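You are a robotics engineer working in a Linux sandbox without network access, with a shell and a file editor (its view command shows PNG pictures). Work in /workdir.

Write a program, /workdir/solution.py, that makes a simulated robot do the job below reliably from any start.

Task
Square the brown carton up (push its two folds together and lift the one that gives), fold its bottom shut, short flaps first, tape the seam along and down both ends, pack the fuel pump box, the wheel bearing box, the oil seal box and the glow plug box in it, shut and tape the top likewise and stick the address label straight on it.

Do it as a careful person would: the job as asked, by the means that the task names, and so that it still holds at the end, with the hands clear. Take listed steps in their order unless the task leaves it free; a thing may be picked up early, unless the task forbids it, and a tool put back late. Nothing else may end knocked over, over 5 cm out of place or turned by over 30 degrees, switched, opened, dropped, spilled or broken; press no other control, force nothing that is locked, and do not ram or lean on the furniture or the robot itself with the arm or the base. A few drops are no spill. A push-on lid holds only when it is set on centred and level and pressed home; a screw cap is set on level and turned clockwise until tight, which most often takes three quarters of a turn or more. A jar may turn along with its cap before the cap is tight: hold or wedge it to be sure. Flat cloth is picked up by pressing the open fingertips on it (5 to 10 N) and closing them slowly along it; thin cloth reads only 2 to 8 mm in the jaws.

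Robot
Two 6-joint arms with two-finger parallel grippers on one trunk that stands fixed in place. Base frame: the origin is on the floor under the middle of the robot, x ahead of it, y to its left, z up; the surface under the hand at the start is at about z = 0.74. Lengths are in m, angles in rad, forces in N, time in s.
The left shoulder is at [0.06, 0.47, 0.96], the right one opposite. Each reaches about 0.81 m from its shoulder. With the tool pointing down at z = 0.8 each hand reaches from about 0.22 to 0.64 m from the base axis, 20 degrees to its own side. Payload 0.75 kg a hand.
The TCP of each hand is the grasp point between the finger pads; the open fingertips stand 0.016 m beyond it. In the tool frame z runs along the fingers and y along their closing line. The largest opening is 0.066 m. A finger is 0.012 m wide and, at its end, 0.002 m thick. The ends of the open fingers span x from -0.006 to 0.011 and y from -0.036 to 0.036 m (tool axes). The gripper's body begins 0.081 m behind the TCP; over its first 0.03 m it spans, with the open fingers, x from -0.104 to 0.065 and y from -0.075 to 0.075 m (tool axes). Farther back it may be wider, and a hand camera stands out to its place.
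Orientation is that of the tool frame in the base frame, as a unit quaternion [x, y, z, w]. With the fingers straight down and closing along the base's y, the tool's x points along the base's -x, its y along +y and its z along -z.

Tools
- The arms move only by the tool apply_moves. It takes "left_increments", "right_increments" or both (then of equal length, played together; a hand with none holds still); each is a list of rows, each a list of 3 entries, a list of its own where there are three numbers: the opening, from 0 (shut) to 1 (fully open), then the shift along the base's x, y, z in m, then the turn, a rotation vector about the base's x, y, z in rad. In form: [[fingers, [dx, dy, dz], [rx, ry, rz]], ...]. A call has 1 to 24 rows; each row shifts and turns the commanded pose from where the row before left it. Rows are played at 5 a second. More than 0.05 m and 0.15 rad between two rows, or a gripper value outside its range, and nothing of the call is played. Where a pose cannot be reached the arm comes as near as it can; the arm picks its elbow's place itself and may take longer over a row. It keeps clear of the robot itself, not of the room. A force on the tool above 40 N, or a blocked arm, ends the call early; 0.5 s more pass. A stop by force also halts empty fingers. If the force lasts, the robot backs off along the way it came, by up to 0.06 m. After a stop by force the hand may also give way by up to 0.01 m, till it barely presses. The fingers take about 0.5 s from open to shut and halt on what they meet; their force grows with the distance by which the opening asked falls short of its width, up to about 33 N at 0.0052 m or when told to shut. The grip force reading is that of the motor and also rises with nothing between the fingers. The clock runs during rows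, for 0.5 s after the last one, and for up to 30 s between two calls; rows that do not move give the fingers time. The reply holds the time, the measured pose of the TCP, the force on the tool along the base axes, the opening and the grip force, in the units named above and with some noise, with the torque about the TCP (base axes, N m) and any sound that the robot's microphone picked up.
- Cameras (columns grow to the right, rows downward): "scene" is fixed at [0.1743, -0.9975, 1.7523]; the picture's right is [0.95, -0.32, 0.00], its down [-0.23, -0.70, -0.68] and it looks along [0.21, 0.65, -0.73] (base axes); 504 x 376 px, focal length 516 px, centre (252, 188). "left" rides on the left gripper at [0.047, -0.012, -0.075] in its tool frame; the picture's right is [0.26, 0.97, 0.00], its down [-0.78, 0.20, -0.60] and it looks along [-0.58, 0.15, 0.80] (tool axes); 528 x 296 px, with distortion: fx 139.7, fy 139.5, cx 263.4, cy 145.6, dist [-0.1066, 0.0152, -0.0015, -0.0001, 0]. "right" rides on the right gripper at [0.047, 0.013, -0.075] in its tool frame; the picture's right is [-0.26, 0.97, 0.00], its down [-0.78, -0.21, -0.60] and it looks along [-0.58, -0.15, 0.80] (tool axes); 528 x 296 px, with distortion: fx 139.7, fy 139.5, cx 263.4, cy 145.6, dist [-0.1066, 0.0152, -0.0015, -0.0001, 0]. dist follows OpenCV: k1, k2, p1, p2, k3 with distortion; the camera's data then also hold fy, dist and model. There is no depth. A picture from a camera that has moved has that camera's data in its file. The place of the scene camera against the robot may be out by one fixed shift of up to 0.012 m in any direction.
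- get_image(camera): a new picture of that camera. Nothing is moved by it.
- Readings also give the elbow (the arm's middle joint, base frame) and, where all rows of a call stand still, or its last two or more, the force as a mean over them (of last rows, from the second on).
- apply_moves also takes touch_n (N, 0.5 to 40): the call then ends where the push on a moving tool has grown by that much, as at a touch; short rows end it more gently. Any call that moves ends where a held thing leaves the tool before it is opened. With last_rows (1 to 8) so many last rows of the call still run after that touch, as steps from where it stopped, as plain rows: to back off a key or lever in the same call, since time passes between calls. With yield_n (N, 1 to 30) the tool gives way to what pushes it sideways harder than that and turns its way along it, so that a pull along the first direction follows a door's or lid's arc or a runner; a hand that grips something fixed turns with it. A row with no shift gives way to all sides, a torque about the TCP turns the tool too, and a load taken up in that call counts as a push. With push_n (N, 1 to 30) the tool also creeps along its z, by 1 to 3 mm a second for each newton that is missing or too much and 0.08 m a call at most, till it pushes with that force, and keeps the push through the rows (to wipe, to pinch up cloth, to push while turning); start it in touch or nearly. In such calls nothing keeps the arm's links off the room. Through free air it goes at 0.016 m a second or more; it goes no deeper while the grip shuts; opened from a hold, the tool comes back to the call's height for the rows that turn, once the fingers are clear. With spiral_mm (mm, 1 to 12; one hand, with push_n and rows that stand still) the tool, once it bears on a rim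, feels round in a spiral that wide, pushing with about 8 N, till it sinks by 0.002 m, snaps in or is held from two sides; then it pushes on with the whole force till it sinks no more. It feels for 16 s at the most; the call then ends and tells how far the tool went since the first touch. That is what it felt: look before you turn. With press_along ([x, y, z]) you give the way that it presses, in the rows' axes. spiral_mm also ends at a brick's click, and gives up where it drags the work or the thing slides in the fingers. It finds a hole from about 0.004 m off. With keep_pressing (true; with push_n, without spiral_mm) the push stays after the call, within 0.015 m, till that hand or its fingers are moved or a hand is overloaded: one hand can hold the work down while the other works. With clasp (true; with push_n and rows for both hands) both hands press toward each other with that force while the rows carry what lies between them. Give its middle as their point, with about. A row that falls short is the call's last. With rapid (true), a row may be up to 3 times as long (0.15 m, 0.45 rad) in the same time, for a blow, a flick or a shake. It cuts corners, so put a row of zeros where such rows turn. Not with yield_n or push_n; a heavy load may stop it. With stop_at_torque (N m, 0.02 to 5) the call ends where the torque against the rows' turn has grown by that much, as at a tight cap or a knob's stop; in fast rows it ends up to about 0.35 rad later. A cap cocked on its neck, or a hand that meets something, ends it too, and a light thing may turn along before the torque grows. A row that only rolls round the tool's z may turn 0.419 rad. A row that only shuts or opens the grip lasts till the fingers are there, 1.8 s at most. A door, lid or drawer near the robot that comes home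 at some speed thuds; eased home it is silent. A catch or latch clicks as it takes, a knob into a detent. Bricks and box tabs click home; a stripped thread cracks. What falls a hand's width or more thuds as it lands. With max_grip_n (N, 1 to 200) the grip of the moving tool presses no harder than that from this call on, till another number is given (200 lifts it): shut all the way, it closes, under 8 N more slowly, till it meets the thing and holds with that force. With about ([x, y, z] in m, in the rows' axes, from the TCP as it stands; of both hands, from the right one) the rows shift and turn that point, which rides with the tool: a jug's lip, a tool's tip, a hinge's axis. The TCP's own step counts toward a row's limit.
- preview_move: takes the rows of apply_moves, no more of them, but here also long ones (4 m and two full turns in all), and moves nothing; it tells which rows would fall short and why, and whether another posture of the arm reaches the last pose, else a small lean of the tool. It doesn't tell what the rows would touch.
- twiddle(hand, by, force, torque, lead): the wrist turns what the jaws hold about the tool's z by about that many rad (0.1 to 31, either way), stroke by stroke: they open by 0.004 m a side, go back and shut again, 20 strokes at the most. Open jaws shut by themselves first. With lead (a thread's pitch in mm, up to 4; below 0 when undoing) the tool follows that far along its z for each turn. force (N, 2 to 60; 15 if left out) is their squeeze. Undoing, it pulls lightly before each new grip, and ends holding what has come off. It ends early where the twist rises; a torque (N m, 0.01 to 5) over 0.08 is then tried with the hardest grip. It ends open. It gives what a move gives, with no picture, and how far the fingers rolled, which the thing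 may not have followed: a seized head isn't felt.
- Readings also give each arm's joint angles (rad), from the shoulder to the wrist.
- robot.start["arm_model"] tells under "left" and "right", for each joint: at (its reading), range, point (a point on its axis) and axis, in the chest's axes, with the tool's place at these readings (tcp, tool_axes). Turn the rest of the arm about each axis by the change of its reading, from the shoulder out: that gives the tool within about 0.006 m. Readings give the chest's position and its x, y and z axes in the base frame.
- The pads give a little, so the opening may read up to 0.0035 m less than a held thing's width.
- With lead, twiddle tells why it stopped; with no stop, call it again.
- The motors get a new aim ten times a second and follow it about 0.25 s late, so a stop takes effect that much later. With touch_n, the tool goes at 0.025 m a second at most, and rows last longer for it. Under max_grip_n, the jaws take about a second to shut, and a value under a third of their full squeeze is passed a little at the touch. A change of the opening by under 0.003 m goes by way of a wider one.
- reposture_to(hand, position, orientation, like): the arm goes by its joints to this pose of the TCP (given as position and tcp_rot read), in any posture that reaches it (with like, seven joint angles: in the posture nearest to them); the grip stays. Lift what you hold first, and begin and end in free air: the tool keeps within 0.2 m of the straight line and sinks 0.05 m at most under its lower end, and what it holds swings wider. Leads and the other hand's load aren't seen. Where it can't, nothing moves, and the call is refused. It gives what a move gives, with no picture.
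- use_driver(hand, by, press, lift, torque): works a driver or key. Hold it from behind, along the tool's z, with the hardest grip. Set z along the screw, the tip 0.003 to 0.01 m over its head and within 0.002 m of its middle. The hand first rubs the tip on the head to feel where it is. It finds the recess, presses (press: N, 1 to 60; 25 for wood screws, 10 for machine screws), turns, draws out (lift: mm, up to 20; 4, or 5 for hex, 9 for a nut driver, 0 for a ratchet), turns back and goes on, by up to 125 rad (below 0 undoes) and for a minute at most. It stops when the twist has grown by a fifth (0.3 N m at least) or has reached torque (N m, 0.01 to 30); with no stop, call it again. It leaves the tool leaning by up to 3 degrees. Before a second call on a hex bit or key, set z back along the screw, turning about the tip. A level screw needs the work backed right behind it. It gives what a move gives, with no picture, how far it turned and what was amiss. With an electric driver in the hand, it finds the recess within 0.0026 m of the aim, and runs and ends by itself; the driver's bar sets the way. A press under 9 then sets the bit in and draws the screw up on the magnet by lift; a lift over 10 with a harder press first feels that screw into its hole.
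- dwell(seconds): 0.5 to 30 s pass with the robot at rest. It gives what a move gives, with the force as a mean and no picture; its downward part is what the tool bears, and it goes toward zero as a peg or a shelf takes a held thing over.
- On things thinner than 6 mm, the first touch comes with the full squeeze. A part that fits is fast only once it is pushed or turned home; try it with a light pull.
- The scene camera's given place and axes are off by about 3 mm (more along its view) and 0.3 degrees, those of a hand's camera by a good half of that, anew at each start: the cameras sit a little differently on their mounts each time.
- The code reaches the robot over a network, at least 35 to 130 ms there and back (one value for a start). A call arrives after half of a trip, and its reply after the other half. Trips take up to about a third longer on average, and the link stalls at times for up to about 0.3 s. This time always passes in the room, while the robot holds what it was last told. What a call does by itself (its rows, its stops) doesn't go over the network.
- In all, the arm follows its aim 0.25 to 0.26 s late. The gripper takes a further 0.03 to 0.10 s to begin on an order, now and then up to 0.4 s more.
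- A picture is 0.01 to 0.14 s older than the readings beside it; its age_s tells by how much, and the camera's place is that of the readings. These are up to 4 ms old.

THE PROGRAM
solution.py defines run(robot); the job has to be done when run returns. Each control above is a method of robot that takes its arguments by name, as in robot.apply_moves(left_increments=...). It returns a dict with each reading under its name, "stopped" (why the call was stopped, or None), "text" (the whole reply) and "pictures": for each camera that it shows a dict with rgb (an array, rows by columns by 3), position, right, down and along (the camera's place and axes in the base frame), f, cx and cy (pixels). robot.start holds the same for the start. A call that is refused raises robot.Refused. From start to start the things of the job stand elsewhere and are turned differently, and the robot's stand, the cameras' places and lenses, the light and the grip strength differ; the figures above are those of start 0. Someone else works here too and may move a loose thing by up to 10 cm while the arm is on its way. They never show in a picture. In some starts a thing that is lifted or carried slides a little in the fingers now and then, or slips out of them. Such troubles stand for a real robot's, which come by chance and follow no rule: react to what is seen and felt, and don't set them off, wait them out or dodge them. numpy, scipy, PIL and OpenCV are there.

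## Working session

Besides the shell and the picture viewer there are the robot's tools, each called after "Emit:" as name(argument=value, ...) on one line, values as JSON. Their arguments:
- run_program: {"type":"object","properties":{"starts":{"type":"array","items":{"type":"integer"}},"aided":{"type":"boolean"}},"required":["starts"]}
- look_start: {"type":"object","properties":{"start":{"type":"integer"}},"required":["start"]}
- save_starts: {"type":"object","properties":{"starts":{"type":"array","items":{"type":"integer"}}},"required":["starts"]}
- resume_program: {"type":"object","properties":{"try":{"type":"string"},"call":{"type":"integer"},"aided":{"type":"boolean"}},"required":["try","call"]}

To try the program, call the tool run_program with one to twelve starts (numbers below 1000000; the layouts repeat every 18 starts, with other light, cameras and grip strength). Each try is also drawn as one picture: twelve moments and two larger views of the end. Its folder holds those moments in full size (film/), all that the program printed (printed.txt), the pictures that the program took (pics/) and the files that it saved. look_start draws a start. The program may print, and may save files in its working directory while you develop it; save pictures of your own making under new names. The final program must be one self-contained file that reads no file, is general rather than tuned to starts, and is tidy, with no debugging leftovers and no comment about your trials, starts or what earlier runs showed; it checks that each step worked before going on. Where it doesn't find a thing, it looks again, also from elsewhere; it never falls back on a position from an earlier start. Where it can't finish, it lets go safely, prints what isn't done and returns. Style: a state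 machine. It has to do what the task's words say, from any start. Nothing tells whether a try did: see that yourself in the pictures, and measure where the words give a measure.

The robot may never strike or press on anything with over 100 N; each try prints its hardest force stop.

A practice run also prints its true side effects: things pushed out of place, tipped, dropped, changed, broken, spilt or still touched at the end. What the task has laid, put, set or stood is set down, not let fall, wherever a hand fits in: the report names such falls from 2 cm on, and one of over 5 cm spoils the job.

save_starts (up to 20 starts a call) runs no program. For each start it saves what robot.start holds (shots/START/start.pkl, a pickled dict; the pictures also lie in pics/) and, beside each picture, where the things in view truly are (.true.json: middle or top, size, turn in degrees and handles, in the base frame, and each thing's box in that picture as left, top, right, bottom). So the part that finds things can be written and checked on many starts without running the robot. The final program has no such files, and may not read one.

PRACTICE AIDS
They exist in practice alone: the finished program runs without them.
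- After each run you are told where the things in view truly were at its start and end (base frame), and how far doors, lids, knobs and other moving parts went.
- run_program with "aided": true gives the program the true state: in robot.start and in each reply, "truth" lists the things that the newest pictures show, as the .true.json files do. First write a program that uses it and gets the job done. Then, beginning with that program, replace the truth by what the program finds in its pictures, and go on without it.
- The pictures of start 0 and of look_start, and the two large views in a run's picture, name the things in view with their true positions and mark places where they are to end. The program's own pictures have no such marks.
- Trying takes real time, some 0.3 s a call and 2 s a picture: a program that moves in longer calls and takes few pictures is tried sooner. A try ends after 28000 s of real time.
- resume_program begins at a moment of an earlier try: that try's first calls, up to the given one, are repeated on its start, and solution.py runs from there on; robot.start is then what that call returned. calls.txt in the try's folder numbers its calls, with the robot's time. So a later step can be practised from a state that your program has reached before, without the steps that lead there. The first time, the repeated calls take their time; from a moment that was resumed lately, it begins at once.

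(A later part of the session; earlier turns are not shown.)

```bash
cd /workdir; cat src/50_motion.py; cat dev/harness.py dev/mk2.sh dev/x3.py dev/shown.sh
```

```text
# ---------------------------------------------------------------- moving

STIFFNESS = vec(115, 240, 240, 75, 150, 30)          # N m / rad
FRICTION = rad(vec(0.27, 0.62, 0.45, 0.22, 0.25, 0.25))
UNBORNE = (4.9, 4.0, 3.0)                            # weight that sags elbow, wrist and tool
STAND = (pose((-0.11, 0, 0.6)), vec(0.56, 1.4, 0.47))


class Trouble(Exception):
    """A step did not work."""


class Arm:
    """One arm, in true coordinates: its readings corrected by the calibration."""

    def __init__(self, rig, side):
        self.rig, self.side = rig, side
        self.offsets = Unknown(np.zeros(6), rad(vec(1.2, 0.6, 0.6, 2.5, 1.8, 1.8)))
        self.trend, self.trim, self.friction = np.zeros(6), np.zeros(6), FRICTION
        self.grip = 1.0
        self.cargo = np.zeros((0, 4))                # balls that cover what is held, tool axes
        self.loads = {}                              # name: (force on the hand, point in tool axes)

    def read(self, reply):
        self.read_q = np.delete(reply[self.side + "_joint angles"], 2)
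        self.width = reply[self.side + "_gripper_width"]
        self.force, self.torque = (np.array(reply[self.side + name]) for name in ("_contact_force", "_torque"))

    def rest(self):
        """Takes the place where the arm is as its aim."""
        self.aim_q, self.command = self.q, forward(self.side, self.read_q)

    @property
    def q(self):
        return self.read_q + self.offsets.x

    @property
    def frame(self):
        return forward(self.side, self.q)

    @property
    def aim(self):
        return forward(self.side, self.aim_q)

    def take(self, points, radius):
        """Notes that the hand now carries something that balls round these points cover."""
        self.cargo = np.column_stack([apply(inv(self.frame), points), np.full(len(points), radius)])

    def release(self, opening):
        self.cargo, self.loads = self.cargo[:0], {}
        self.fingers(opening)

    def balls(self, q):
        held = np.column_stack([apply(forward(self.side, q), self.cargo[:, :3]), self.cargo[:, 3]])
        return np.vstack([body(self.side, q, self.width), held])

    def order(self, q):
        """The command under which the soft joints come to rest at these angles."""
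        self.trend = np.clip(self.trend + (q - self.aim_q) / rad(0.25), -1, 1)
        self.aim_q = q
        tool, points, lines = chain(self.side, q)
        forces = [(-Z * weight, point, joints)
                  for weight, point, joints in zip(UNBORNE, (points[2], points[3], place(tool)), (2, 3, 6))]
        forces += [(force, apply(tool, point), 6) for force, point in self.loads.values()]
        torque = sum((lines * np.cross(point - points, force)).sum(1) * (np.arange(6) < joints)
                     for force, point, joints in forces)
        return forward(self.side, q - self.offsets.x - torque / STIFFNESS + self.friction * self.trend + self.trim)

    def move(self, *frames, speed=0.1):
        self.rig.move({self: frames}, speed)

    def shift(self, shift, speed=0.1):
        self.move(shifted(self.aim, shift), speed=speed)

    def fingers(self, opening):
        self.grip = opening
        self.rig.play({self: [self.aim_q] * 2})

    def settle(self, along=None, tolerance=0.0012):
        """Trims the command till the arm is where it is meant to be, or so along one free direction."""
        for _ in range(4):
            shift, swing = difference(self.frame, self.aim)
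            if along is not None:
                shift, swing = along * (shift @ along), np.zeros(3)
            if norm(shift) < tolerance and norm(swing) < 0.015:
                return
            _, points, lines = chain(self.side, self.q)
            rates = np.vstack([np.cross(lines, place(self.frame) - points).T, lines.T * 0.1])
            error = np.linalg.solve(rates.T @ rates + 1e-4 * np.eye(6), rates.T @ np.r_[shift, swing * 0.1])
            error = np.clip(0.85 * error, -0.02, 0.02)
            self.trend = np.where(error * self.trend < -rad(0.12), -self.trend * 0.6, self.trend)
            friction = np.clip(self.friction + 0.4 * error * self.trend, 0.5 * FRICTION, 1.6 * FRICTION)
            self.trim += error - (friction - self.friction) * self.trend
            self.friction = friction
            self.rig.play({self: [self.aim_q]})

    def feel(self, direction, limit, force=4.0, step=0.003):
        """Steps on till something pushes back; tells whether it did."""
        self.shift(direction * step)
        free = min(-self.force @ direction, 3.0)
        for _ in range(int(limit / step)):
            if -self.force @ direction > free + force:
                return True
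            self.shift(direction * step)
        return False

    def touch(self, direction, limit, what, force=4.0):
        if not self.feel(direction, limit, force):
            raise Trouble(f"the {self.side} hand did not meet {what}")

    def press(self, force, point=None, aim=None):
        """From now on the hand pushes with this force where it is aimed, with its fingertips or another point."""
        self.rig.send({self: self.pressing(force, point, aim)})

    def pressing(self, force, point=None, aim=None):
        """The commands that build up a push."""
        before, tips = self.loads.get("press", (np.zeros(3), Z * FINGERTIP))
        goal = self.aim_q if aim is None else posture_near(self.side, aim, self.aim_q)
        frames = []
        for push, q in list(zip(np.linspace(before, -force, 4), np.linspace(self.aim_q, goal, 4)))[1:]:
            self.loads["press"] = (push, tips if point is None else point)
            frames.append(self.order(q))
        return frames

    def let_up(self, shift):
        """Ends a push and moves away."""
        if "press" in self.loads:
            self.press(np.zeros(3))
            del self.loads["press"]
        self.shift(shift)

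    def posture_for(self, frames, wrist=0):
        """The best posture in which to begin straight moves through the frames, and its merit.

        wrist: the side to which the wrist has to bend, if that matters; a load keeps it on its side."""
        wrist = wrist or self.aim_q[4] * len(self.cargo)

        def merit(q):
            flip = q[4] * self.aim_q[4] < 0
            room = leeway_along(self.side, q, frames[1:]) if q[4] * wrist >= 0 else -1
            return room if room < 0.03 else 1 + min(room, 0.3) - 0.01 * np.abs(q - self.aim_q).sum() - 0.05 * flip

        return max(((q, merit(q)) for q in postures(self.side, frames[0])), key=lambda c: c[1], default=(None, -1))

    def gap_to_stand(self, frame):
        balls = body(self.side, posture_near(self.side, frame, self.aim_q), self.grip * OPENING)
        return (distance_to([STAND])(balls[:, :3]) - balls[:, 3]).min()

    def choose(self, plans):
        """Of several lists of frames, the one that the arm reaches best with room round its hand."""
        gaps = self.surroundings()

        def merit(frames):
            q, merit = self.posture_for(frames)
            if merit < 1:
                return merit - 9
            gap = min(gaps(posture_near(self.side, frame, q))[0][:BULK].min() for frame in frames)
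            return merit + 20 * min(gap, 0.02)

        return max(plans, key=merit)

    def travel(self, *frames, wrist=0):
        """Goes round all obstacles to the first frame, ready to pass through the others."""
        goal, merit = self.posture_for(frames, wrist)
        if merit < 0.03:
            raise Trouble(f"the {self.side} arm does not reach {place(frames[0]).round(2)}")
        self.trim, self.friction = np.zeros(6), FRICTION
        pace = 0.6 if len(self.cargo) else 1.0
        for q in self.route(self.aim_q, goal):
            shift = norm(place(forward(self.side, q)) - place(self.aim))
            count = int(max(shift / 0.035, np.abs(q - self.aim_q).max() / 0.11) / pace) + 2
            line = np.linspace(self.aim_q, q, count)
            while len(line) > 1:
                bent = np.abs(line[:, 4]) > 0.13                 # a straight wrist is passed by the joints
                if bent[0] and bent[1]:
                    count = np.cumprod(bent).sum()
                    self.rig.play({self: line[1:count]})
                else:
                    count = min(np.cumprod(~bent[1:]).sum() + 2, 10, len(line))
                    self.reposture(line[count - 1])
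                line = line[count - 1:]

    def reposture(self, q):
        self.command = self.order(q)
        try:
            self.rig.read(self.rig.robot.reposture_to(
                hand=self.side, position=place(self.command).tolist(),
                orientation=Rotation.from_matrix(axes(self.command)).as_quat().tolist(),
                like=np.insert(q - self.offsets.x, 2, 0).tolist()))
        except self.rig.robot.Refused as refusal:
            self.rest()
            raise Trouble(f"the {self.side} arm cannot change its posture: {refusal}") from refusal

    def surroundings(self):
        """A function that gives, for a posture, the gap round each ball of the arm."""
        distance = distance_to([STAND] + self.rig.obstacles())
        other = self.rig.left if self is self.rig.right else self.rig.right
        theirs = other.balls(other.q)

        def gaps(q):
            places, radii = np.hsplit(self.balls(q), [3])
            arm = (norm(places[:, None] - theirs[:, :3], axis=2) - theirs[:, 3]).min(1) - 0.01
            return np.min([distance(places), arm, places[:, 2] - BENCH], 0) - radii[:, 0], places

        return gaps

    def route(self, start, goal):
        """Postures between which straight moves of the joints keep clear of everything."""
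        gaps = self.surroundings()
        ends = [gaps(start), gaps(goal)]

        def clear(q):
            gap, places = gaps(q)
            needed = np.min([np.minimum(g.min() + 0.2 * norm(places - p, axis=1), g + 0.02) for g, p in ends], 0)
            return (gap > np.minimum(needed, 0.035) - 0.004).all()

        def joined(a, b):
            line = np.linspace(a, b, int((np.abs(b - a) * vec(50, 50, 40, 15, 20, 12)).max()) + 3)
            return all(clear(q) for q in line[np.argsort(np.arange(len(line)) % 6, kind="stable")])

        def length(*path):
            return norm(np.diff(path, axis=0) * vec(3, 3, 2, 1, 1, 0.6), axis=1).sum()

        if joined(start, goal):
            return [goal]
        random, pools = np.random.default_rng(0), ([start], [goal])
        for spread in (0.15, 0.25, 0.35, 0.5, 0.7, 0.9):
            for pool, a, b in zip(pools, (start, goal), (goal, start)):
                for _ in range(40):
                    q = a + (b - a) * random.random() ** 2 * 0.7
                    q += (random.normal(size=6) * vec(0.7, 0.7, 0.7, 1, 1, 1) - vec(0, 0.6, 0.3, 0, 0, 0)) * spread
                    if leeway(q) > 0.13 and q[4] * a[4] > 0 and joined(a, q):
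                        pool.append(q)
            pairs = sorted(((a, b) for a in pools[0] for b in pools[1]), key=lambda p: length(start, *p, goal))
            for a, b in pairs[:100] + pairs[100::len(pairs) // 150 + 1]:
                if joined(a, b):
                    return [q for q in (a, b) if q is not start and q is not goal] + [goal]
        raise Trouble(f"no free way for the {self.side} arm")


class Rig:
    """The robot: two arms and three cameras."""

    def __init__(self, robot, obstacles):
        self.robot, self.obstacles = robot, obstacles
        self.left, self.right = self.arms = Arm(self, "left"), Arm(self, "right")
        self.mounts = {"scene": Unknown(np.zeros(6), vec(0.007, 0.007, 0.008, 0.005, 0.005, 0.005)),
                       "left": Unknown(np.zeros(6), vec(0.0012, 0.0012, 0.002, 0.003, 0.003, 0.003)),
                       "right": Unknown(np.zeros(6), vec(0.0012, 0.0012, 0.002, 0.003, 0.003, 0.003))}
        self.sounds = []
        self.read(robot.start)
        for arm in self.arms:
            arm.rest()

    def read(self, reply):
        for arm in self.arms:
            arm.read(reply)
        self.sounds += re.findall(r"\w+", " ".join(re.findall(r"heard: (.*)", reply["text"])))

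    def shot(self, camera, picture=None):
        picture = picture or self.robot.get_image(camera=camera)["pictures"][camera]
        balls = np.vstack([body(arm.side, arm.q, arm.width) for arm in self.arms])
        return Shot(picture, self.mounts[camera], balls, getattr(self, camera, None))

    def move(self, paths, speed=0.1):
        """Straight moves through frames; the hands pass their frames in step."""
        joints = {arm: [arm.aim_q] for arm in paths}
        for frames in zip(*paths.values()):
            lasts = [forward(arm.side, joints[arm][-1]) for arm in paths]
            count = max(len(between(a, b, speed / 5, min(speed, 0.12))) for a, b in zip(lasts, frames))
            for arm, last, frame in zip(paths, lasts, frames):
                shift, swing = difference(last, frame)
                for share in np.arange(1, count + 1) / count:
                    step = pose(place(last) + shift * share, spin(swing * share) @ axes(last))
                    q = posture_near(arm.side, step, joints[arm][-1])
                    if q is None or (q < LIMITS[0]).any() or (q > LIMITS[1]).any():
                        raise Trouble(f"the {arm.side} arm does not reach {place(step).round(2)}")
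                    joints[arm].append(q)
        self.play({arm: line[1:] for arm, line in joints.items()})

    def play(self, joints):
        self.send({arm: [arm.order(q) for q in line] for arm, line in joints.items()})

    def send(self, commands):
        rows = {arm.side + "_increments": [] for arm in commands}
        for frames in zip(*commands.values()):
            steps = [difference(arm.command, frame) for arm, frame in zip(commands, frames)]
            count = int(max(max(norm(shift) / 0.049, norm(swing) / 0.148) for shift, swing in steps)) + 1
            for arm, frame, (shift, swing), line in zip(commands, frames, steps, rows.values()):
                line += [[float(arm.grip), (shift / count).tolist(), (swing / count).tolist()]] * count
                arm.command = frame
        for first in range(0, len(line), 24):
            reply = self.robot.apply_moves(**{name: line[first:first + 24] for name, line in rows.items()})
            self.read(reply)
            if reply["stopped"] or "out of reach" in reply["text"]:
                for arm in commands:
                    arm.rest()
                raise Trouble(f"a move was cut short: {reply['stopped'] or 'out of reach'}")


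# ======== DEV HARNESS ========
import pickle, os, builtins, time, traceback, json, sys
_LOG=open('log.txt','w')
def log(*a): builtins.print(*a,file=_LOG,flush=True)
def fm(v,d=0): return '('+','.join(f'{x:.{d}f}' for x in v)+')'
def mm(v): return fm(np.asarray(v)*1000)
class Spy:
    def __init__(s,robot,n=0):
        s.r=robot; s.n=n; s.start=robot.start; s.Refused=robot.Refused; s.last=robot.start; s.truth={}; s.rig=None; s.calls=[]; s.verbose=False; s.deep=0; s.tc=None; s.seen={}
        s.note(robot.start)
    def note(s,r):
        s.fresh={t['name']:t for t in r.get('truth',[]) or []}; s.truth.update(s.fresh)
    def __getattr__(s,name):
        if name not in('apply_moves','get_image','reposture_to','dwell','preview_move'): raise AttributeError(name)
        f=getattr(s.r,name)
        def call(**k):
            try: r=f(**k)
            except s.Refused as e: log('   REFUSED',name,str(e)[:200]); raise
            s.n+=1
            if name=='get_image':
                s.note(r); c=k['camera']
                pickle.dump((c,r['pictures'][c],r.get('truth'),{a:v for a,v in s.last.items() if a not in('pictures','truth')}),open(f'p{s.n:04d}.pkl','wb'))
            else:
                s.last=r
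                for l in r['text'].split('\n'):
                    if not re.match(r"(time_s|left_|right_|chest |(left|right) joints allow|heard: (rip, )*rip$)",l): log(f'      NOTE #{s.n}',l[:220])
                if s.rig:
                    for a in s.rig.arms:
                        if name=='reposture_to' and k['hand']==a.side or a.side+'_increments' in k:
                            s.calls.append((s.n,name,a.side,a.command,a.trend.copy(),a.trim.copy(),a.aim_q-a.offsets.x,dict(a.loads),np.delete(r[a.side+'_joint angles'],2),r[a.side+'_contact_force'],r[a.side+'_torque'],r['time_s']))
            return r
        return call
def show(tag,*arms):
    for a in arms:
        sh,sw=difference(a.aim,a.frame); log(f'{tag} #{SPY.n} {a.side[0]} {mm(place(a.frame))} e{mm(sh)} r{fm(deg(sw))} F{fm(a.force)} w{a.width*1000:.1f} lee{leeway(a.q):.2f}')
class _P(pickle.Pickler):
    def persistent_id(s,o):
        if isinstance(o,Spy): return 'SPY'
        if isinstance(o,type) and globals().get(o.__name__) is o: return o.__name__
class _U(pickle.Unpickler):
    def persistent_load(s,n): return globals()[n]
WALLS=('front','right','back','left')
def terr(t):
    n={'tape gun':'red tape gun'}.get(t.name,t.name); d=SPY.truth.get(n)
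    if isinstance(t,FlatCarton):
        if 'brown carton back wall' not in SPY.truth or 'brown carton left wall' not in SPY.truth: return '?'
        a,b=[np.array(SPY.truth[f'brown carton {n} wall']['centre']) for n in('left','back')]; u=unit((b-a)*FLAT); x=vec(*(a+u*0.11)[:2],azimuth(u))
    elif d is None: return '?'
    else: x=vec(*d['centre'][:2],d['yaw'])
    return '(%.0f,%.0f,%.0f)'%(*(t.x-x)[:2]*1000,wrap((t.x-x)[2],t.symmetry))
def true_carton(things,guess=None):
    """true carton in its own numbering: UPPER = bottom flaps"""
    from scipy.optimize import least_squares
    c=Carton(np.eye(4),SPY.__dict__.get('th',2.0)); c.hanging=False; c.x[7:]=SPY.__dict__.get('fl',0); parts=[]
    for n,t in things.items():
        w=n.split()
        if n=='brown carton' and 'centre' in t: parts.append((0,None,t))
        elif n.startswith('brown carton') and 'now' in t:
            k=WALLS.index(w[2])
            if w[3]=='wall': parts.append((k,None,t)); c.x[6]=180-t['now'] if k==2 else t['now']
            else: e=int(w[3]=='top'); parts.append((k,e,t)); c.flaps[e,k]=t['now']
    SPY.th,SPY.fl=c.x[6],c.x[7:].copy()
    if len(parts)<3: return None
    def res(x):
        c.put(pose(x[:3],spin(x[3:]))); m=c.walls()[0]
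        return np.concatenate([(m[k] if e is None else c.flap_point(k,FLAP/2,end=e))-t['centre'] for k,e,t in parts])
    best=min((least_squares(res,np.r_[parts[0][2]['centre'],r]) for r in (vec(1.2,-1.2,-1.2),vec(0,0,2.5),vec(1.5,2.6,0))),key=lambda r:r.cost); res(best.x); c.n=len(parts)
    return c
def cstr(c):
    f=c.frame(); return f"o{mm(place(f))} az{azimuth(f[:3,0]):.0f} w{fm(f[:3,2],2)} th{c.x[6]:.0f} U{fm(c.flaps[0])} L{fm(c.flaps[1])}"
def truth(tag='',*cams):
    d={}
    for c in cams or ('scene',): SPY.get_image(camera=c); d.update(SPY.fresh)
    c=true_carton(d); log(f'   TRUTH {tag} #{SPY.n}',c and cstr(c)); return c
def mark(job,state):
    with open(f'job_{SPY.n}.pkl','wb') as f: _P(f).dump((job,state,SPY.truth))
    log(f"=== {state} at call {SPY.n} t={SPY.last['time_s']:.0f} cpu={time.process_time()-T0:.0f}")
    pickle.dump(SPY.calls,open('calls.pkl','wb'))
def begin(robot):
    global SPY,T0
    T0=time.process_time(); SPY=Spy(robot)
    if os.path.exists('/workdir/dev/resume.txt'):
        t,n=open('/workdir/dev/resume.txt').read().split(); SPY.n=int(n)
        job,state,SPY.truth=_U(open(f'/workdir/runs/{t}/job_{n}.pkl','rb')).load()
    else:
        pickle.dump(robot.start,open('start.pkl','wb')); job,state=Job(SPY),'survey'
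    SPY.rig=job.rig; job.rig.read(robot.start)
    for k,v in Job(SPY).__dict__.items(): job.__dict__.setdefault(k,v)
    return job,state
def report(job):
    log('  ',' '.join(f"{t.name[:4]} {getattr(t,'quality',0):.2f}{terr(t)}" for t in job.things)); log('  ',*[fm(deg(a.offsets.x),1) for a in job.rig.arms])

def cerr(job):
    """tracker against truth"""
    c=job.carton; t=true_carton(SPY.seen)
    if t is None: return 'no truth'
    if getattr(job,'upright',False):
        t.put(t.frame()@pose(axes=spin(X*np.pi))); t.x[6]=180-t.x[6]; t.x[7:]=t.flaps[::-1][:,[2,1,0,3]].ravel().copy()
    if t.frame()[:3,0]@c.frame()[:3,0]<0: t.put(t.frame()@pose(axes=spin(Z*np.pi))); t.x[7:]=t.flaps[:,[2,3,0,1]].ravel().copy()
    sh,sw=difference(t.frame(),c.frame()); SPY.tc=t
    return f"{cstr(t)} | q{getattr(c,'quality',0):.2f} e{mm(sh)} r{fm(deg(sw))} th{c.x[6]-t.x[6]:+.0f} U{fm(c.flaps[0]-t.flaps[0])}"
def instrument():
    look,follow,again=Job.look,Job.follow,Job.find_again
    def look2(s,*cams):
        out=[]
        for c in cams: out+=look(s,c); SPY.seen.update(SPY.fresh)
        SPY.shots=out; return out
    def follow2(s,*a,**k):
        c=s.carton; prior=(c.frame(),c.x[6:].copy()); r=follow(s,*a,**k); log(f'  follow #{SPY.n}',cerr(s))
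        t=getattr(SPY,'tc',None); SPY.seen={}
        with open(f'f{SPY.n:04d}.pkl','wb') as f: _P(f).dump((prior,a,k,t and (t.frame(),t.x[6:].copy()),[(x.rgb,) for x in []],[(a.offsets.x,) for a in s.rig.arms],{n:m.x for n,m in s.rig.mounts.items()}))
        return r
    def again2(s,t,*a,**k):
        d=again(s,t,*a,**k); SPY.seen={}; log(f'  again #{SPY.n} {t.name} moved {d*1000:.0f} q{t.quality:.2f} at{mm(t.x[:2])}{t.x[2]:.0f} err{terr(t)}'); return d
    Job.look,Job.follow,Job.find_again=look2,follow2,again2
    def wrapm(name):
        f=getattr(Arm,name)
        def g(s,*a,**k):
            top=not getattr(SPY,'deep',0); SPY.deep=getattr(SPY,'deep',0)+1
            try: r=f(s,*a,**k)
            finally: SPY.deep-=1
            if top and SPY.verbose: show(f'    {name}:{sys._getframe(1).f_lineno-Job.__init__.__code__.co_firstlineno}',s)
            return r
        setattr(Arm,name,g)
    for n in ('move','shift','fingers','settle','feel','touch','press','travel','let_up','release'): wrapm(n)
def steps(robot,stop=(),verbose=(),skip=None):
    job,state=begin(robot); instrument(); state=skip or state
    try:
        while hasattr(job,state) and state not in stop:
            SPY.verbose=state in verbose; nx=getattr(job,state)()
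            if state=='survey': SPY.seen={}; report(job); log('   edge',job.edge)
            state=nx; mark(job,state)
    except Trouble as e:
        log('TROUBLE',state,e); show('',*job.rig.arms); truth('trouble','scene','left','right')
    if job.rig.sounds: log('sounds',set(job.rig.sounds))
    return job

def gunerr(job):
    t=SPY.seen.get('red tape gun'); g=job.held_gun; f=g.frame()
    if not t: return 'gun not seen'
    c=np.array(t['centre']); h=np.array(t['handles'][0]); ec=c-apply(f,(0,0,0.029)); eh=h-apply(f,Gun.HANDLE-X*0.007)
    r=apply(f,Gun.ROLLER)+ec+(ec-eh)*1.5; tc=true_carton(SPY.seen) if len(SPY.seen)>3 else None
    cf=(tc or job.carton).frame() if not getattr(job,'upright',False) else job.carton.frame(); l=apply(inv(cf),r)-Z*0.0523
    return f"x{mm(g.x[:3])}{fm(g.x[3:])} truth-est centre{mm(axes(job.carton.frame()).T@ec)} handle{mm(axes(job.carton.frame()).T@eh)} tilt{t.get('tilt')} roller in carton{mm(l)} "+(f'o{mm(place(tc.frame()))}' if tc else '')
def gunlog(job,tag):
    job.look('left','scene'); log('   GUN',tag,f'#{SPY.n}',gunerr(job).split('roller in')[-1],'T%.2f'%(job.right.torque@job.carton.frame()[:3,1]),'w%.1f'%(job.right.width*1000),job.rig.sounds.count('rip'),set(job.rig.sounds)); SPY.seen={}
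_fg=Job.follow_gun
def _fg2(s,*a,**k):
    r=_fg(s,*a,**k); log(f'  follow_gun #{SPY.n}',gunerr(s)); SPY.seen={}
    for i,x in enumerate(SPY.shots): sketch(x,[s.held_gun],f'gun{SPY.n}_{i}.png',s.standing())
    return r
Job.follow_gun=_fg2
def sketch(shot,things,name,others=(),sc=2):
    ev=Evidence(things,[shot],[],5,others); im=cv2.resize(shot.rgb[...,::-1],None,fx=sc,fy=sc,interpolation=cv2.INTER_CUBIC)
    for u,s in zip(ev.pixels,ev.support() if len(ev.edge) else []): cv2.circle(im,tuple(np.round((u+0.5)*sc-0.5).astype(int)),1,(0,255,0) if s>0.5 else (255,0,255),-1)
    cv2.imwrite(name,im)
#!/bin/bash
# mk2.sh exp.py [try call]
cd /workdir; cat src/[0-9]*.py dev/harness.py dev/$1 > solution.py; python3 -m py_compile solution.py
if [ -n "$2" ]; then echo "$2 $3" > dev/resume.txt; else rm -f dev/resume.txt; fi
def run(robot): steps(robot,verbose=())
#!/bin/bash
# logs of all starts of the last run call
cd /workdir/runs; n=$(ls | tail -1 | cut -d_ -f1)
for d in ${n}_*; do echo "##### $d"; grep -E "${3:-.}" $d/log.txt | cut -c1-${2:-170} | tail -n ${1:-60}; tail -n 3 $d/printed.txt | cut -c1-200; done
```

```bash
cd /workdir; cat src/40_things.py
```

```text
# ---------------------------------------------------------------- the things of the job

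BENCH = 0.74
BOXES = {"fuel pump box": ("red", (0.085, 0.052, 0.04)),
         "wheel bearing box": ("blue", (0.056, 0.056, 0.024)),
         "oil seal box": ("green", (0.052, 0.052, 0.032)),
         "glow plug box": ("yellow", (0.095, 0.028, 0.028))}


def block_faces(frame, size):
    sides = (axes(frame) * size).T
    corner = place(frame) - sides.sum(0) / 2
    return np.array([(corner + sides[i] * k, sides[i - 1], sides[i - 2]) for i in range(3) for k in (0, 1)])


def block_edges(frame, size):
    sides = (axes(frame) * size).T
    corner = place(frame) - sides.sum(0) / 2
    return np.array([corner + sides[i - 1] * j + sides[i - 2] * k + np.outer((0, 1), sides[i])
                     for i in range(3) for j in (0, 1) for k in (0, 1)])


def distance_to(blocks):
    """A function that gives for points how far they are from the nearest block."""
    views, halves = np.array([inv(b[0]) for b in blocks]), np.array([b[1] / 2 for b in blocks])

    def distance(points):
        over = np.abs(np.einsum("bij,nj->nbi", views[:, :3, :3], points) + views[:, :3, 3]) - halves
        return (norm(np.maximum(over, 0), axis=2) + np.minimum(over.max(2), 0)).min(1)

    return distance


def outline(corners):
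    return np.stack([corners, np.roll(corners, -1, 0)], 1)


def circle(centre, radius, count=14):
    return outline(np.array([centre + heading(360 * k / count) * radius for k in range(count)]))


def patch(width, depth, centre=(0, 0), count=4):
    """Points all over a rectangle."""
    share = (np.arange(count) + 0.5) / count - 0.5
    return np.array([(a * width, b * depth) for a in share for b in share]) + centre


def border(width, depth, centre=(0, 0), count=5):
    """Points along the sides of a rectangle."""
    share = np.linspace(-0.5, 0.5, count)
    return np.array([(a * width, b * depth) for a in share for b in share if 0.5 in (abs(a), abs(b))]) + centre


class Thing(Unknown):
    """Something that stands on a level surface: its numbers are x, y and its turn.

    parts: middle and size of the blocks that cover it.
    probes: colour, height, points and weight of the spots by which it is recognised."""
    symmetry, parts, probes = 360, (), ()

    def __init__(self, name):
        super().__init__(np.zeros(3))
        self.name, self.floor, self.found = name, BENCH, False

    def frame(self):
        return pose((*self.x[:2], self.floor), yawed(self.x[2]))

    def blocks(self):
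        return [(self.frame() @ pose(centre), vec(*size)) for centre, size in self.parts]

    def edges(self):
        return np.concatenate([block_edges(*block) for block in self.blocks()])

    def faces(self):
        return np.concatenate([block_faces(*block) for block in self.blocks()])


class Box(Thing):
    def __init__(self, name):
        super().__init__(name)
        colour, size = BOXES[name]
        self.size, self.parts = vec(*size), [((0, 0, size[2] / 2), size)]
        self.symmetry = 90 if size[0] == size[1] else 180
        self.probes = [(colour, size[2] * 0.7, patch(*size[:2]), 1.3),
                       (colour, size[2] * 0.7, border(size[0] + 0.024, size[1] + 0.024), -1.0)]


class FlatCarton(Thing):
    """x runs from the fold of the upper short wall to the other fold, y toward the top flaps."""
    parts = [((0, 0, 0.0045), (0.367, 0.2516, 0.009))]
    probes = [("tan", 0.008, np.vstack([patch(0.33, 0.2), border(0.35, 0.23, count=8)]), 1.0),
              ("tan", 0.008, border(0.4, 0.28, count=8), -1.0)]

    def edges(self):
        top = outline(np.array([(-0.1835, -0.1258, 0.0065), (0.184, -0.1258, 0.014),
                                (0.184, 0.1258, 0.014), (-0.1835, 0.1258, 0.0065)]))
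        slots = [[(x, k * 0.052, 0.01), (x, k * 0.123, 0.01)] for x in (-0.0375, -0.0313) for k in (1, -1)]
        return apply(self.frame(), np.concatenate([top, top * FLAT, slots]))

    def faces(self):
        return block_faces(self.frame() @ pose(Z * 0.003), vec(0.367, 0.25, 0.006))


class Feeder(Thing):
    """The label on its feeder. The origin lies under the label's middle; its free edge is at -y."""
    LABEL = vec(0.076, 0.114)
    HEIGHT = 0.075
    parts = [((0, 0.03, 0.036), (0.119, 0.106, 0.072)), ((0, 0, HEIGHT), (*LABEL, 0.001))]
    probes = [("white", HEIGHT, patch(*LABEL), 1.0), ("white", HEIGHT, border(0.1, 0.14), -1.0),
              ("dark", 0.07, np.vstack([patch(0.01, 0.06, (x, 0)) for x in (-0.05, 0.05)]), 0.3)]

    def edges(self):
        label = np.array([(i, j, 0) for i, j in ((1, 1), (1, -1), (-1, -1), (-1, 1))]) * (*self.LABEL, 0) / 2
        casing = np.delete(block_edges(*self.blocks()[0]), 2, 0)
        return np.concatenate([casing, apply(self.frame(), outline(label + Z * self.HEIGHT))])


class Leaflet(Thing):
    """A sheet that leans back toward +y."""
    parts = [((0, 0.0126 * k, 0.022 + 0.044 * k), (0.42, 0.193 - 0.0252 * k, 0.044)) for k in range(6)]
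    SHEET = np.array([(-0.21, -0.0965, 0), (0.21, -0.0965, 0), (0.21, 0.055, 0.262), (-0.21, 0.055, 0.262)])
    probes = [("white", 0.015, patch(0.41, 0, (0, -0.089), 6), 0.5),
              ("white", 0.13, patch(0.41, 0, (0, -0.021), 6), 0.5),
              ("brown", 0.0, patch(0.41, 0.02, (0, -0.115), 6), 0.5),
              ("white", 0.03, np.array([(-0.24, -0.08), (0.24, -0.08)]), -0.4)]

    def edges(self):
        return apply(self.frame(), outline(self.SHEET))

    def faces(self):
        a, b, _, d = apply(self.frame(), self.SHEET)
        return np.array([(a, b - a, d - a)])


class Gun(Thing):
    """The tape gun on its side: x runs to its nose, and the roller stands out toward -y."""
    HANDLE, ROLL, ROLLER = vec(-0.0865, -0.017, 0.029), vec(0.0378, 0.009, 0.029), vec(0.142, -0.051, 0.029)
    parts = [(HANDLE, (0.129, 0.0215, 0.031)), (ROLL, (0.11, 0.11, 0.05)), ((0.125, -0.035, 0.029), (0.058, 0.056, 0.056))]
    probes = [("red", 0.04, patch(0.12, 0.014, HANDLE[:2]), 0.5), ("red", 0.054, patch(0.04, 0.04, ROLL[:2]), 0.4),
              ("orange", 0.053, circle(ROLL, 0.047)[:, 0, :2], 0.4), ("red", 0.04, border(0.15, 0.06, HANDLE[:2]), -0.4)]

    def edges(self):
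        rings = [circle(self.ROLL + Z * 0.024, 0.055), circle(self.ROLL + Z * 0.024, 0.0377)]
        return np.concatenate([block_edges(*self.blocks()[0]), apply(self.frame(), np.concatenate(rings))])

    def faces(self):
        core = block_faces(self.frame() @ pose(self.ROLL), vec(0.085, 0.085, 0.046))
        return np.concatenate([block_faces(*self.blocks()[0]), core])


class HeldGun(Gun):
    """The tape gun in the jaws. Its numbers are a shift of the grip and a turn about it."""
    GRIP = vec(-0.048, -0.017, 0.029)

    def __init__(self, arm, slant):
        super().__init__("tape gun")
        self.arm, self.x = arm, vec(0, 0, 0, 0, slant + 5, 0)

    def hold(self):
        """Its frame in the tool's axes."""
        return pose(axes=spin(X * np.pi)) @ pose(self.x[:3], spin(rad(self.x[3:]))) @ pose(-self.GRIP)

    def frame(self):
        return self.arm.frame @ self.hold()

    def edges(self):
        return np.concatenate([super().edges(), apply(self.frame(), circle(self.ROLL - Z * 0.024, 0.055))])


LEFT, NEAR, RIGHT, FAR = range(4)
UPPER, LOWER = 0, 1
LENGTH, WIDTH, CARD, FLAP = 0.22, 0.15, 0.0035, 0.076
HINGES = vec(0.0505, 0.047, 0.0505, 0.047)


class Carton(Unknown):
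    """The carton as four hinged walls with eight flaps.

    Its x runs along the LEFT wall toward the NEAR one, its z toward the UPPER flaps.
    Numbers: a shift and a turn of its frame, the angle between LEFT and FAR, the flaps' angles."""
    name, floor = "carton", None

    def __init__(self, base, corner):
        super().__init__(np.r_[np.zeros(6), corner, np.zeros(8)])
        self.base, self.hanging = base, True

    def anchor(self):
        """What its shift and turn refer to: the rim of the flap by which it hangs, else its middle."""
        if not self.hanging:
            return np.eye(4)
        hinge = heading(self.x[6]) * WIDTH / 2 + Y * CARD / 2 + Z * HINGES[RIGHT]
        return pose(hinge, spin(X * rad(self.flaps[UPPER, RIGHT]))) @ pose(Z * FLAP)

    def frame(self):
        return self.base @ pose(self.x[:3], spin(rad(self.x[3:6]))) @ inv(self.anchor())

    def put(self, frame):
        self.base, self.x[:6] = frame @ self.anchor(), 0

    @property
    def flaps(self):
        return self.x[7:].reshape(2, 4)

    def walls(self):
        """For each wall its middle, its direction, its outward normal and its length."""
        frame, slant = self.frame(), heading(self.x[6])
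        along = np.array([X, slant, -X, -slant]) @ axes(frame).T
        out = np.cross(along, frame[:3, 2])
        lengths = vec(LENGTH, WIDTH, LENGTH, WIDTH)
        middles = place(frame) + np.roll(along * lengths[:, None], 1, 0) / 2 + out * CARD / 2
        return middles, along, out, lengths

    def flap_point(self, wall, reach=FLAP, along=0.0, angle=None, end=UPPER):
        middles, directions, out, _ = self.walls()
        up = self.frame()[:3, 2] * (1 - 2 * end)
        angle = rad(self.flaps[end, wall] if angle is None else angle)
        return (middles[wall] + directions[wall] * along + up * HINGES[wall]
                + (up * np.cos(angle) - out[wall] * np.sin(angle)) * reach)

    def near(self, wall, inward, height, along=0.0):
        """A point given from the middle of an UPPER flap's hinge."""
        _, directions, out, _ = self.walls()
        return self.flap_point(wall, 0) - out[wall] * inward + Z * height + directions[wall] * along

    def faces(self):
        middles, along, out, lengths = self.walls()
        up, angles = self.frame()[:3, 2], rad(self.flaps)[..., None]
        full, narrow = along * (lengths[:, None] + CARD), along * (lengths[:, None] - 0.004)
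        faces = [np.stack([middles - full / 2 - np.outer(HINGES, up), full, np.outer(HINGES, up) * 2], 1)]
        for end, way in enumerate((up, -up)):
            reach = (way * np.cos(angles[end]) - out * np.sin(angles[end])) * FLAP
            faces.append(np.stack([middles - narrow / 2 + np.outer(HINGES, way), narrow, reach], 1))
        return np.concatenate(faces)

    def edges(self):
        """Four wall corners, then for each flap its hinge, its two sides and its rim."""
        corner, a, b = self.faces().swapaxes(0, 1)
        sides = [(corner, corner + a), (corner, corner + b), (corner + a, corner + a + b), (corner + b, corner + a + b)]
        sides = np.array(sides).transpose(2, 0, 1, 3)
        return np.concatenate([sides[:4, 1], sides[4:].reshape(-1, 2, 3)])

    def blocks(self):
        corner, a, b = self.faces().swapaxes(0, 1)
        frames = [pose(c + (p + q) / 2, np.column_stack([unit(p), unit(q), unit(np.cross(p, q))]))
                  for c, p, q in zip(corner, a, b)]
        return [(frame, vec(norm(p), norm(q), 0.008)) for frame, p, q in zip(frames, a, b)]


def top_view(shots, colour, grid):
    """How much of a colour the pictures show at each point of a grid."""
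    values, seen = np.array([shot.look_at(shot.colour(colour), grid) for shot in shots], np.float32).swapaxes(0, 1)
    return ((values * seen).sum(0) + 0.05) / (seen.sum(0) + 0.2)


def bench_edge(shots):
    """The x of the bench's near edge."""
    x, y = np.meshgrid(np.arange(0.12, 0.4, 0.003), np.linspace(-0.5, 0.15, 60))
    grid = np.dstack([x, y, np.full_like(x, BENCH)])
    values, seen = np.array([shot.look_at(shot.colour("brown"), grid) for shot in shots], float).swapaxes(0, 1)
    return x[0, np.argmax(np.cumsum(((0.45 - values) * seen).sum((0, 1))))]


def sightings(thing, shots, others, centre, radius, cell=0.004):
    """For each turn of a thing, the place where its colours suit best, the best first."""
    steps = np.arange(-radius - 0.25, radius + 0.25, cell)
    x, y = np.meshgrid(centre[0] + steps[(centre[0] + steps > 0.05) & (centre[0] + steps < 1.0)], centre[1] + steps)
    views = [top_view(shots, colour, np.dstack([x, y, np.full_like(x, thing.floor + height)]))
             for colour, height, _, _ in thing.probes]
    allowed = (np.hypot(x - centre[0], y - centre[1]) < radius) & (x > 0.2) & (x < 0.92)
    for frame, size in (block for other in others if other.floor == thing.floor for block in other.blocks()):
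        local = apply(inv(frame), np.dstack([x, y, x]))
        allowed &= (np.abs(local[..., :2]) > size[:2] / 2 + min(thing.parts[0][1][:2]) * 0.4).any(2)
    found = []
    for turn in np.arange(0, thing.symmetry, 6.0):
        match = 0
        for view, (_, _, points, weight) in zip(views, thing.probes):
            cells = np.rint(points @ yawed(turn)[:2, :2].T / cell).astype(int)
            half = np.abs(cells).max()
            kernel = np.zeros((2 * half + 1,) * 2, np.float32)
            np.add.at(kernel, (cells[:, 1] + half, cells[:, 0] + half), weight / len(cells))
            match = match + cv2.filter2D(view, -1, kernel, borderType=cv2.BORDER_REPLICATE)
        best = np.argmax(np.where(allowed, match, -9))
        found.append((float(match.flat[best]), vec(x.flat[best], y.flat[best], turn)))
    return sorted(found, key=lambda sighting: -sighting[0])


def locate(thing, shots, others=(), centre=(0.5, -0.15), radius=0.62):
    """Finds a thing by its colours and lays it on its edges. Tells whether it was found."""
    before, trials = thing.x.copy(), []
    apart = 20 if isinstance(thing, Box) else 100
    for match, x in sightings(thing, shots, others, centre, radius):
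        if match > 0.35 and len(trials) < 6 and all(abs(wrap(x[2] - t[1], thing.symmetry)) > apart for t in trials):
            thing.x = x.copy()
            thing.believe(vec(0.008, 0.008, 8 if isinstance(thing, Box) else 4))
            support = fit([thing], shots, [thing], (10,), others).support()
            trials.append((min(match, 1) ** 0.25 * support.sum() / (len(support) + 5), x[2], thing.x.copy()))
    thing.quality, _, x = max(trials, key=lambda trial: trial[0], default=(0, 0, before))
    thing.x = x if thing.quality > 0.33 else before
    return thing.quality > 0.33


def calibrate(rig, things, shots):
    """Finds the things, and with them the errors of the joints' readings and of the cameras' mounts."""
    carton, scene = things[0], [shot for shot in shots if not shot.side]
    hands = [shot for shot in shots if shot.side]
    carton.found = locate(carton, scene) or locate(carton, hands)
    if not carton.found:
        return
    carton.believe(vec(0.012, 0.012, 1))
    for arm in rig.arms:
        fit([carton], [shot for shot in hands if shot.side == arm.side], [carton, arm.offsets], (26, 12))
    plays, offsets = [shot.play for shot in hands], [arm.offsets for arm in rig.arms]
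    fit([carton], hands, [carton, *offsets], (14,))
    fit([carton], scene, [rig.mounts["scene"]], (14,))
    for thing in things[1:]:
        thing.found = locate(thing, shots, [other for other in things if other.found and other is not thing])
    known = [thing for thing in things if thing.found]
    for thing in known:
        thing.believe(vec(0.02, 0.02, 5))
    fit(known, shots, [*known, *offsets], (8,))
    for _ in range(3):
        evidence = fit(known, shots, [*known, *offsets, *plays, *rig.mounts.values()], ())
    return evidence
```

```bash
cd /workdir; cat src/30_vision.py; dev/mk2.sh x3.py 068_start4 206
```

```text
# ---------------------------------------------------------------- fitting shapes to pictures

class Unknown:
    """Numbers to be estimated, with what is believed of them beforehand."""

    def __init__(self, value, spread=0.0):
        self.x = np.array(value, float)
        self.believe(spread)

    def believe(self, spread):
        self.mean, self.spread = self.x.copy(), np.broadcast_to(spread, self.x.shape).astype(float)


@lru_cache
def pixel_rays(lens, width, height):
    """Unit rays, in the camera's axes, of every second pixel."""
    fx, fy, cx, cy, k1, k2 = lens[:6]
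    x, y = np.meshgrid((np.arange(0, width, 2) + 0.5 - cx) / fx, (np.arange(0, height, 2) + 0.5 - cy) / fy)
    true, seen = np.linspace(0, 3, 300), np.hypot(x, y) + 1e-9
    scale = np.interp(seen, true * (1 + k1 * true ** 2 + k2 * true ** 4), true) / seen
    rays = np.dstack([x * scale, y * scale, np.ones_like(x)])
    return (rays / norm(rays, axis=2, keepdims=True)).astype(np.float32)


class Shot:
    """One picture. Its camera's frame follows the calibration."""

    def __init__(self, picture, mount, balls, arm=None):
        self.rgb = np.asarray(picture["rgb"], np.uint8)
        self.size = vec(*self.rgb.shape[1::-1])
        self.given = pose(picture["position"], np.column_stack([picture[k] for k in ("right", "down", "along")]))
        self.lens = (picture["f"], picture.get("fy", picture["f"]), picture["cx"], picture["cy"],
                     *picture.get("dist", [0] * 5)[:4])
        self.mount, self.side = mount, arm and arm.side
        self.unknowns = [mount]
        if arm:
            self.q, self.offsets, self.play = arm.read_q, arm.offsets, Unknown(np.zeros(6), JOINT_PLAY)
            self.given = inv(forward(arm.side, self.q)) @ self.given
            self.unknowns += [self.offsets, self.play]
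        image = self.rgb.astype(np.float32)
        self.smooth = cv2.GaussianBlur(image, (0, 0), 0.6)
        self.level = cv2.GaussianBlur(image.mean(2), (0, 0), 2.5) + 25
        self.hsv = cv2.cvtColor(self.smooth / 255, cv2.COLOR_RGB2HSV)
        self.robot = self.robot_depth(balls)

    def frame(self):
        frame = self.given @ pose(self.mount.x[:3], spin(self.mount.x[3:]))
        return forward(self.side, self.q + self.offsets.x + self.play.x) @ frame if self.side else frame

    def pixels(self, local):
        """Pixels of points that are given in the camera's axes."""
        fx, fy, cx, cy, k1, k2, p1, p2 = self.lens
        depth = np.maximum(local[..., 2], 1e-4)
        x, y = local[..., 0] / depth, local[..., 1] / depth
        r2 = np.minimum(x * x + y * y, 30)
        gain = 1 + k1 * r2 + k2 * r2 * r2
        return np.stack([(x * gain + 2 * p1 * x * y + p2 * (r2 + 2 * x * x)) * fx + cx,
                         (y * gain + 2 * p2 * x * y + p1 * (r2 + 2 * y * y)) * fy + cy], -1)

    def project(self, points):
        return self.pixels(apply(inv(self.frame()), points))

    @staticmethod
    def sample(image, pixels):
        grid = np.asarray(pixels, np.float32).reshape(-1, pixels.shape[-2], 2)
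        values = cv2.remap(image, grid, None, cv2.INTER_LINEAR, borderMode=cv2.BORDER_REPLICATE)
        return values.reshape(pixels.shape[:-1] + image.shape[2:])

    def robot_depth(self, balls):
        """For each pixel, how far away the robot is if that is what it shows."""
        rays = pixel_rays(self.lens, *self.size)
        depth = np.full(rays.shape[:2], 9.0, np.float32)
        for centre, radius in zip(apply(inv(self.frame()), balls[:, :3]), balls[:, 3]):
            distance = norm(centre)
            if distance > radius * 1.05:
                cone = min(np.arcsin(radius / distance) * 1.5 + 0.03, 1.5)
                hit = rays @ (centre / distance).astype(np.float32) > np.cos(cone)
                depth[hit] = np.minimum(depth[hit], distance)
        depth = cv2.resize(depth, self.rgb.shape[1::-1], interpolation=cv2.INTER_NEAREST)
        colourful = np.ptp(self.smooth, axis=2) > 24
        grey = ((self.hsv[..., 2] < 0.45) & ~colourful).astype(np.uint8)
        grey = cv2.dilate(cv2.morphologyEx(grey, cv2.MORPH_OPEN, np.ones((3, 3))), np.ones((7, 7)))
        return np.where(grey > 0, depth, np.float32(9))

    def shows(self, local, pixels):
        """Whether points lie in the picture and in front of the robot."""
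        inside = (pixels > 2).all(-1) & (pixels < self.size - 3).all(-1) & (local[..., 2] > 0.015)
        return inside & (self.sample(self.robot, pixels) > norm(local, axis=-1))

    def colour(self, name):
        """From 0 to 1, how well each pixel matches a named colour."""
        match = 1.0
        for channel, (low, high, soft) in enumerate(COLOURS[name]):
            off = self.hsv[..., channel] - (low + high) / 2
            off = wrap(off) if channel == 0 else off
            match = match * np.clip(((high - low) / 2 - np.abs(off)) / soft + 0.5, 0, 1)
        return match.astype(np.float32)

    def look_at(self, image, points):
        """An image's values at points of the room, and which of the points can be seen."""
        local = apply(inv(self.frame()), points)
        pixels = self.pixels(local)
        return self.sample(image, pixels), self.shows(local, pixels)


JOINT_PLAY = rad(vec(0.12, 0.1, 0.12, 0.3, 0.3, 0.25))
ANY_HUE = (-400, 400, 1)
COLOURS = {"red": ((-15, 12, 5), (0.33, 2, 0.15), (0.2, 2, 0.1)),
           "orange": ((20, 40, 4), (0.72, 2, 0.08), (0.45, 2, 0.15)),
           "yellow": ((42, 65, 5), (0.4, 2, 0.15), (0.4, 2, 0.15)),
           "green": ((90, 170, 15), (0.25, 2, 0.12), (0.12, 2, 0.08)),
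           "blue": ((200, 245, 10), (0.38, 2, 0.15), (0.18, 2, 0.1)),
           "tan": ((28, 46, 4), (0.2, 0.68, 0.08), (0.5, 2, 0.2)),
           "brown": ((12, 46, 5), (0.3, 0.85, 0.1), (0.15, 2, 0.1)),
           "white": (ANY_HUE, (-1, 0.2, 0.08), (0.6, 2, 0.15)),
           "dark": (ANY_HUE, (-1, 2, 0.1), (-1, 0.33, 0.12))}


def hidden(eye, points, faces):
    """Which points lie behind one of the faces (each a corner and two sides)."""
    corner, a, b = faces[:, 0], faces[:, 1], faces[:, 2]
    normal, rays = np.cross(a, b), points - eye
    depth = ((corner - eye) * normal).sum(1) / (rays @ normal.T + 1e-15)
    behind = (depth > 0) & (depth < 1 - 0.004 / norm(rays, axis=1, keepdims=True))
    for dual in (np.cross(b, normal), np.cross(normal, a)):
        dual = dual / (normal * normal).sum(1, keepdims=True)
        share = ((eye - corner) * dual).sum(1) + depth * (rays @ dual.T)
        behind &= (share > 0) & (share < 1)
    return behind.any(1)


def slopes(function, unknowns, free):
    """The derivatives of a function by all free numbers; it depends on the given unknowns only."""
    value = function()
    result = np.zeros((len(free),) + value.shape)
    for row, (unknown, index) in enumerate(free):
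        if unknown in unknowns:
            unknown.x[index] += 1e-5
            result[row] = (function() - value) / 1e-5
            unknown.x[index] -= 1e-5
    return value, result


class Evidence:
    """The contrast across each visible piece of edge, and how the free numbers move that piece.

    Steps of the free numbers are counted in units of their spread."""
    PITCH = 0.5

    def __init__(self, things, shots, unknowns, reach, others=()):
        self.free = [(u, i) for u in unknowns for i in np.flatnonzero(u.spread)]
        self.spread = vec(*[u.spread[i] for u, i in self.free])
        self.start = vec(*[u.x[i] - u.mean[i] for u, i in self.free]) / self.spread
        self.offsets = np.arange(-reach, reach + 0.01, self.PITCH)
        shapes = [slopes(thing.edges, [thing], self.free) for thing in things]
        edges, motion = np.concatenate([s[0] for s in shapes]), np.concatenate([s[1] for s in shapes], 1)
        faces = np.concatenate([thing.faces() for thing in (*things, *others)])
        parts = [self.measure(shot, edges, motion, faces) for shot in shots]
        self.shot = np.repeat(np.arange(len(shots)), [len(part[0]) for part in parts])
        self.edge, self.pixels, self.slope, self.contrast = (np.concatenate(p) for p in zip(*parts))
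        self.slope *= self.spread

    def measure(self, shot, edges, motion, faces):
        view, swing = slopes(lambda: inv(shot.frame()), shot.unknowns, self.free)
        share = np.linspace(0, 1, 61)[1::2]
        points = edges[:, None, 0] + share[:, None] * (edges[:, None, 1] - edges[:, None, 0])
        local = apply(view, points)
        pixels = shot.pixels(local)
        run = np.cumsum(norm(np.gradient(pixels, axis=1), axis=2), 1) / 3.5 + 0.5
        edge, at = np.nonzero((np.diff(np.floor(run), axis=1, prepend=0) > 0) & shot.shows(local, pixels))
        seen = ~hidden(place(shot.frame()), points[edge, at], faces)
        edge, at = edge[seen], at[seen]
        points, local, pixels = points[edge, at], local[edge, at], pixels[edge, at]
        if not len(edge):
            return edge, pixels, np.zeros((0, len(self.free))), np.zeros((0, len(self.offsets)))
        lens = np.stack([shot.pixels(local + d * 1e-5) - pixels for d in (X, Y, Z)], -1) / 1e-5
        along = np.einsum("nij,nj->ni", lens, (edges[edge, 1] - edges[edge, 0]) @ axes(view).T)
        along /= norm(along, axis=1, keepdims=True) + 1e-12
        across = along[:, ::-1] * [-1, 1]
        weight = share[at, None]
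        moves = (motion[:, edge, 0] * (1 - weight) + motion[:, edge, 1] * weight) @ axes(view).T
        moves += np.einsum("fij,nj->fni", swing[:, :3, :3], points) + swing[:, None, :3, 3]
        slope = np.einsum("ni,nij,fnj->nf", across, lens, moves, optimize=True)
        steps = np.arange(self.offsets[0] - 1, self.offsets[-1] + 1.01, self.PITCH)
        line = pixels[:, None] + across[:, None] * steps[:, None]
        profile = sum(shot.sample(shot.smooth, line + along[:, None] * k) for k in (-3, -1, 1, 3)) / 4
        change, line = profile[:, 4:] - profile[:, :-4], line[:, 2:-2]
        tint = change - change.mean(2, keepdims=True)
        contrast = (norm(change, axis=2) + 2 * norm(tint, axis=2)) / shot.sample(shot.level, line)
        around = cv2.blur(contrast, (15, 1), borderType=cv2.BORDER_REFLECT)
        contrast = contrast ** 2 / (contrast ** 2 + (0.08 + 1.2 * around) ** 2)
        return edge, pixels, slope, np.where(shot.shows(local[:, None], line), contrast, 0.2)

    def score(self, steps, contrast):
        index = np.rint(steps @ self.slope.T / self.PITCH).astype(int) + len(self.offsets) // 2
        values = contrast[np.arange(len(contrast)), np.clip(index, 0, len(self.offsets) - 1)]
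        return values.sum(1) - 1.5 * ((self.start + steps) ** 2).sum(1)

    def search(self, width):
        """The best step that a random search finds."""
        random, count = np.random.default_rng(0), len(self.free)
        contrast = cv2.GaussianBlur(cv2.dilate(self.contrast, np.ones((1, 3))), (7, 1), 1.5)
        contrast[:, [0, -1]] = 0.15
        steps = random.normal(size=(3000, count)) * width * random.random((3000, 1)) ** 0.5
        steps[0] = 0
        for _ in range(14):
            best = steps[np.argsort(-self.score(steps, contrast))[:25]]
            noise = random.normal(size=(600, count)) * width * 0.05 ** random.random((600, 1))
            noise *= random.random((600, count)) < random.uniform(0.1, 0.8, (600, 1))
            steps = np.vstack([best, np.repeat(best, 24, 0) + noise])
        return best[0]

    def polish(self, step):
        """The step that lays the edges on the nearest ridges of contrast."""
        ridges = self.contrast ** 4
        for blur in np.geomspace(1.5, 0.7, 10):
            near = ridges * np.exp(-0.5 * ((self.offsets - (self.slope @ step)[:, None]) / blur) ** 2)
            total = near.sum(1) + 1e-9
            weighted = self.slope.T * (0.5 * total / (total + 0.1))
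            step = np.linalg.solve(weighted @ self.slope + np.eye(len(step)),
                                   weighted @ (near @ self.offsets / total) - self.start)
        return step

    def take(self, step):
        for (unknown, index), change in zip(self.free, step * self.spread):
            unknown.x[index] += change

    def support(self):
        """For each piece of edge, the contrast right at it."""
        return self.contrast[:, np.abs(self.offsets) < 0.9].max(1)


def fit(things, shots, unknowns, reaches=(16, 8), others=()):
    """Adjusts the unknowns till the things' edges lie on those in the pictures."""
    for stage, reach in enumerate((*reaches, 5)):
        evidence = Evidence(things, shots, unknowns, reach, others)
        if len(evidence.edge):
            step = evidence.search(0.4 ** stage) if stage < len(reaches) else np.zeros(len(evidence.free))
            evidence.take(evidence.polish(step))
    return Evidence(things, shots, [], 5, others)
```

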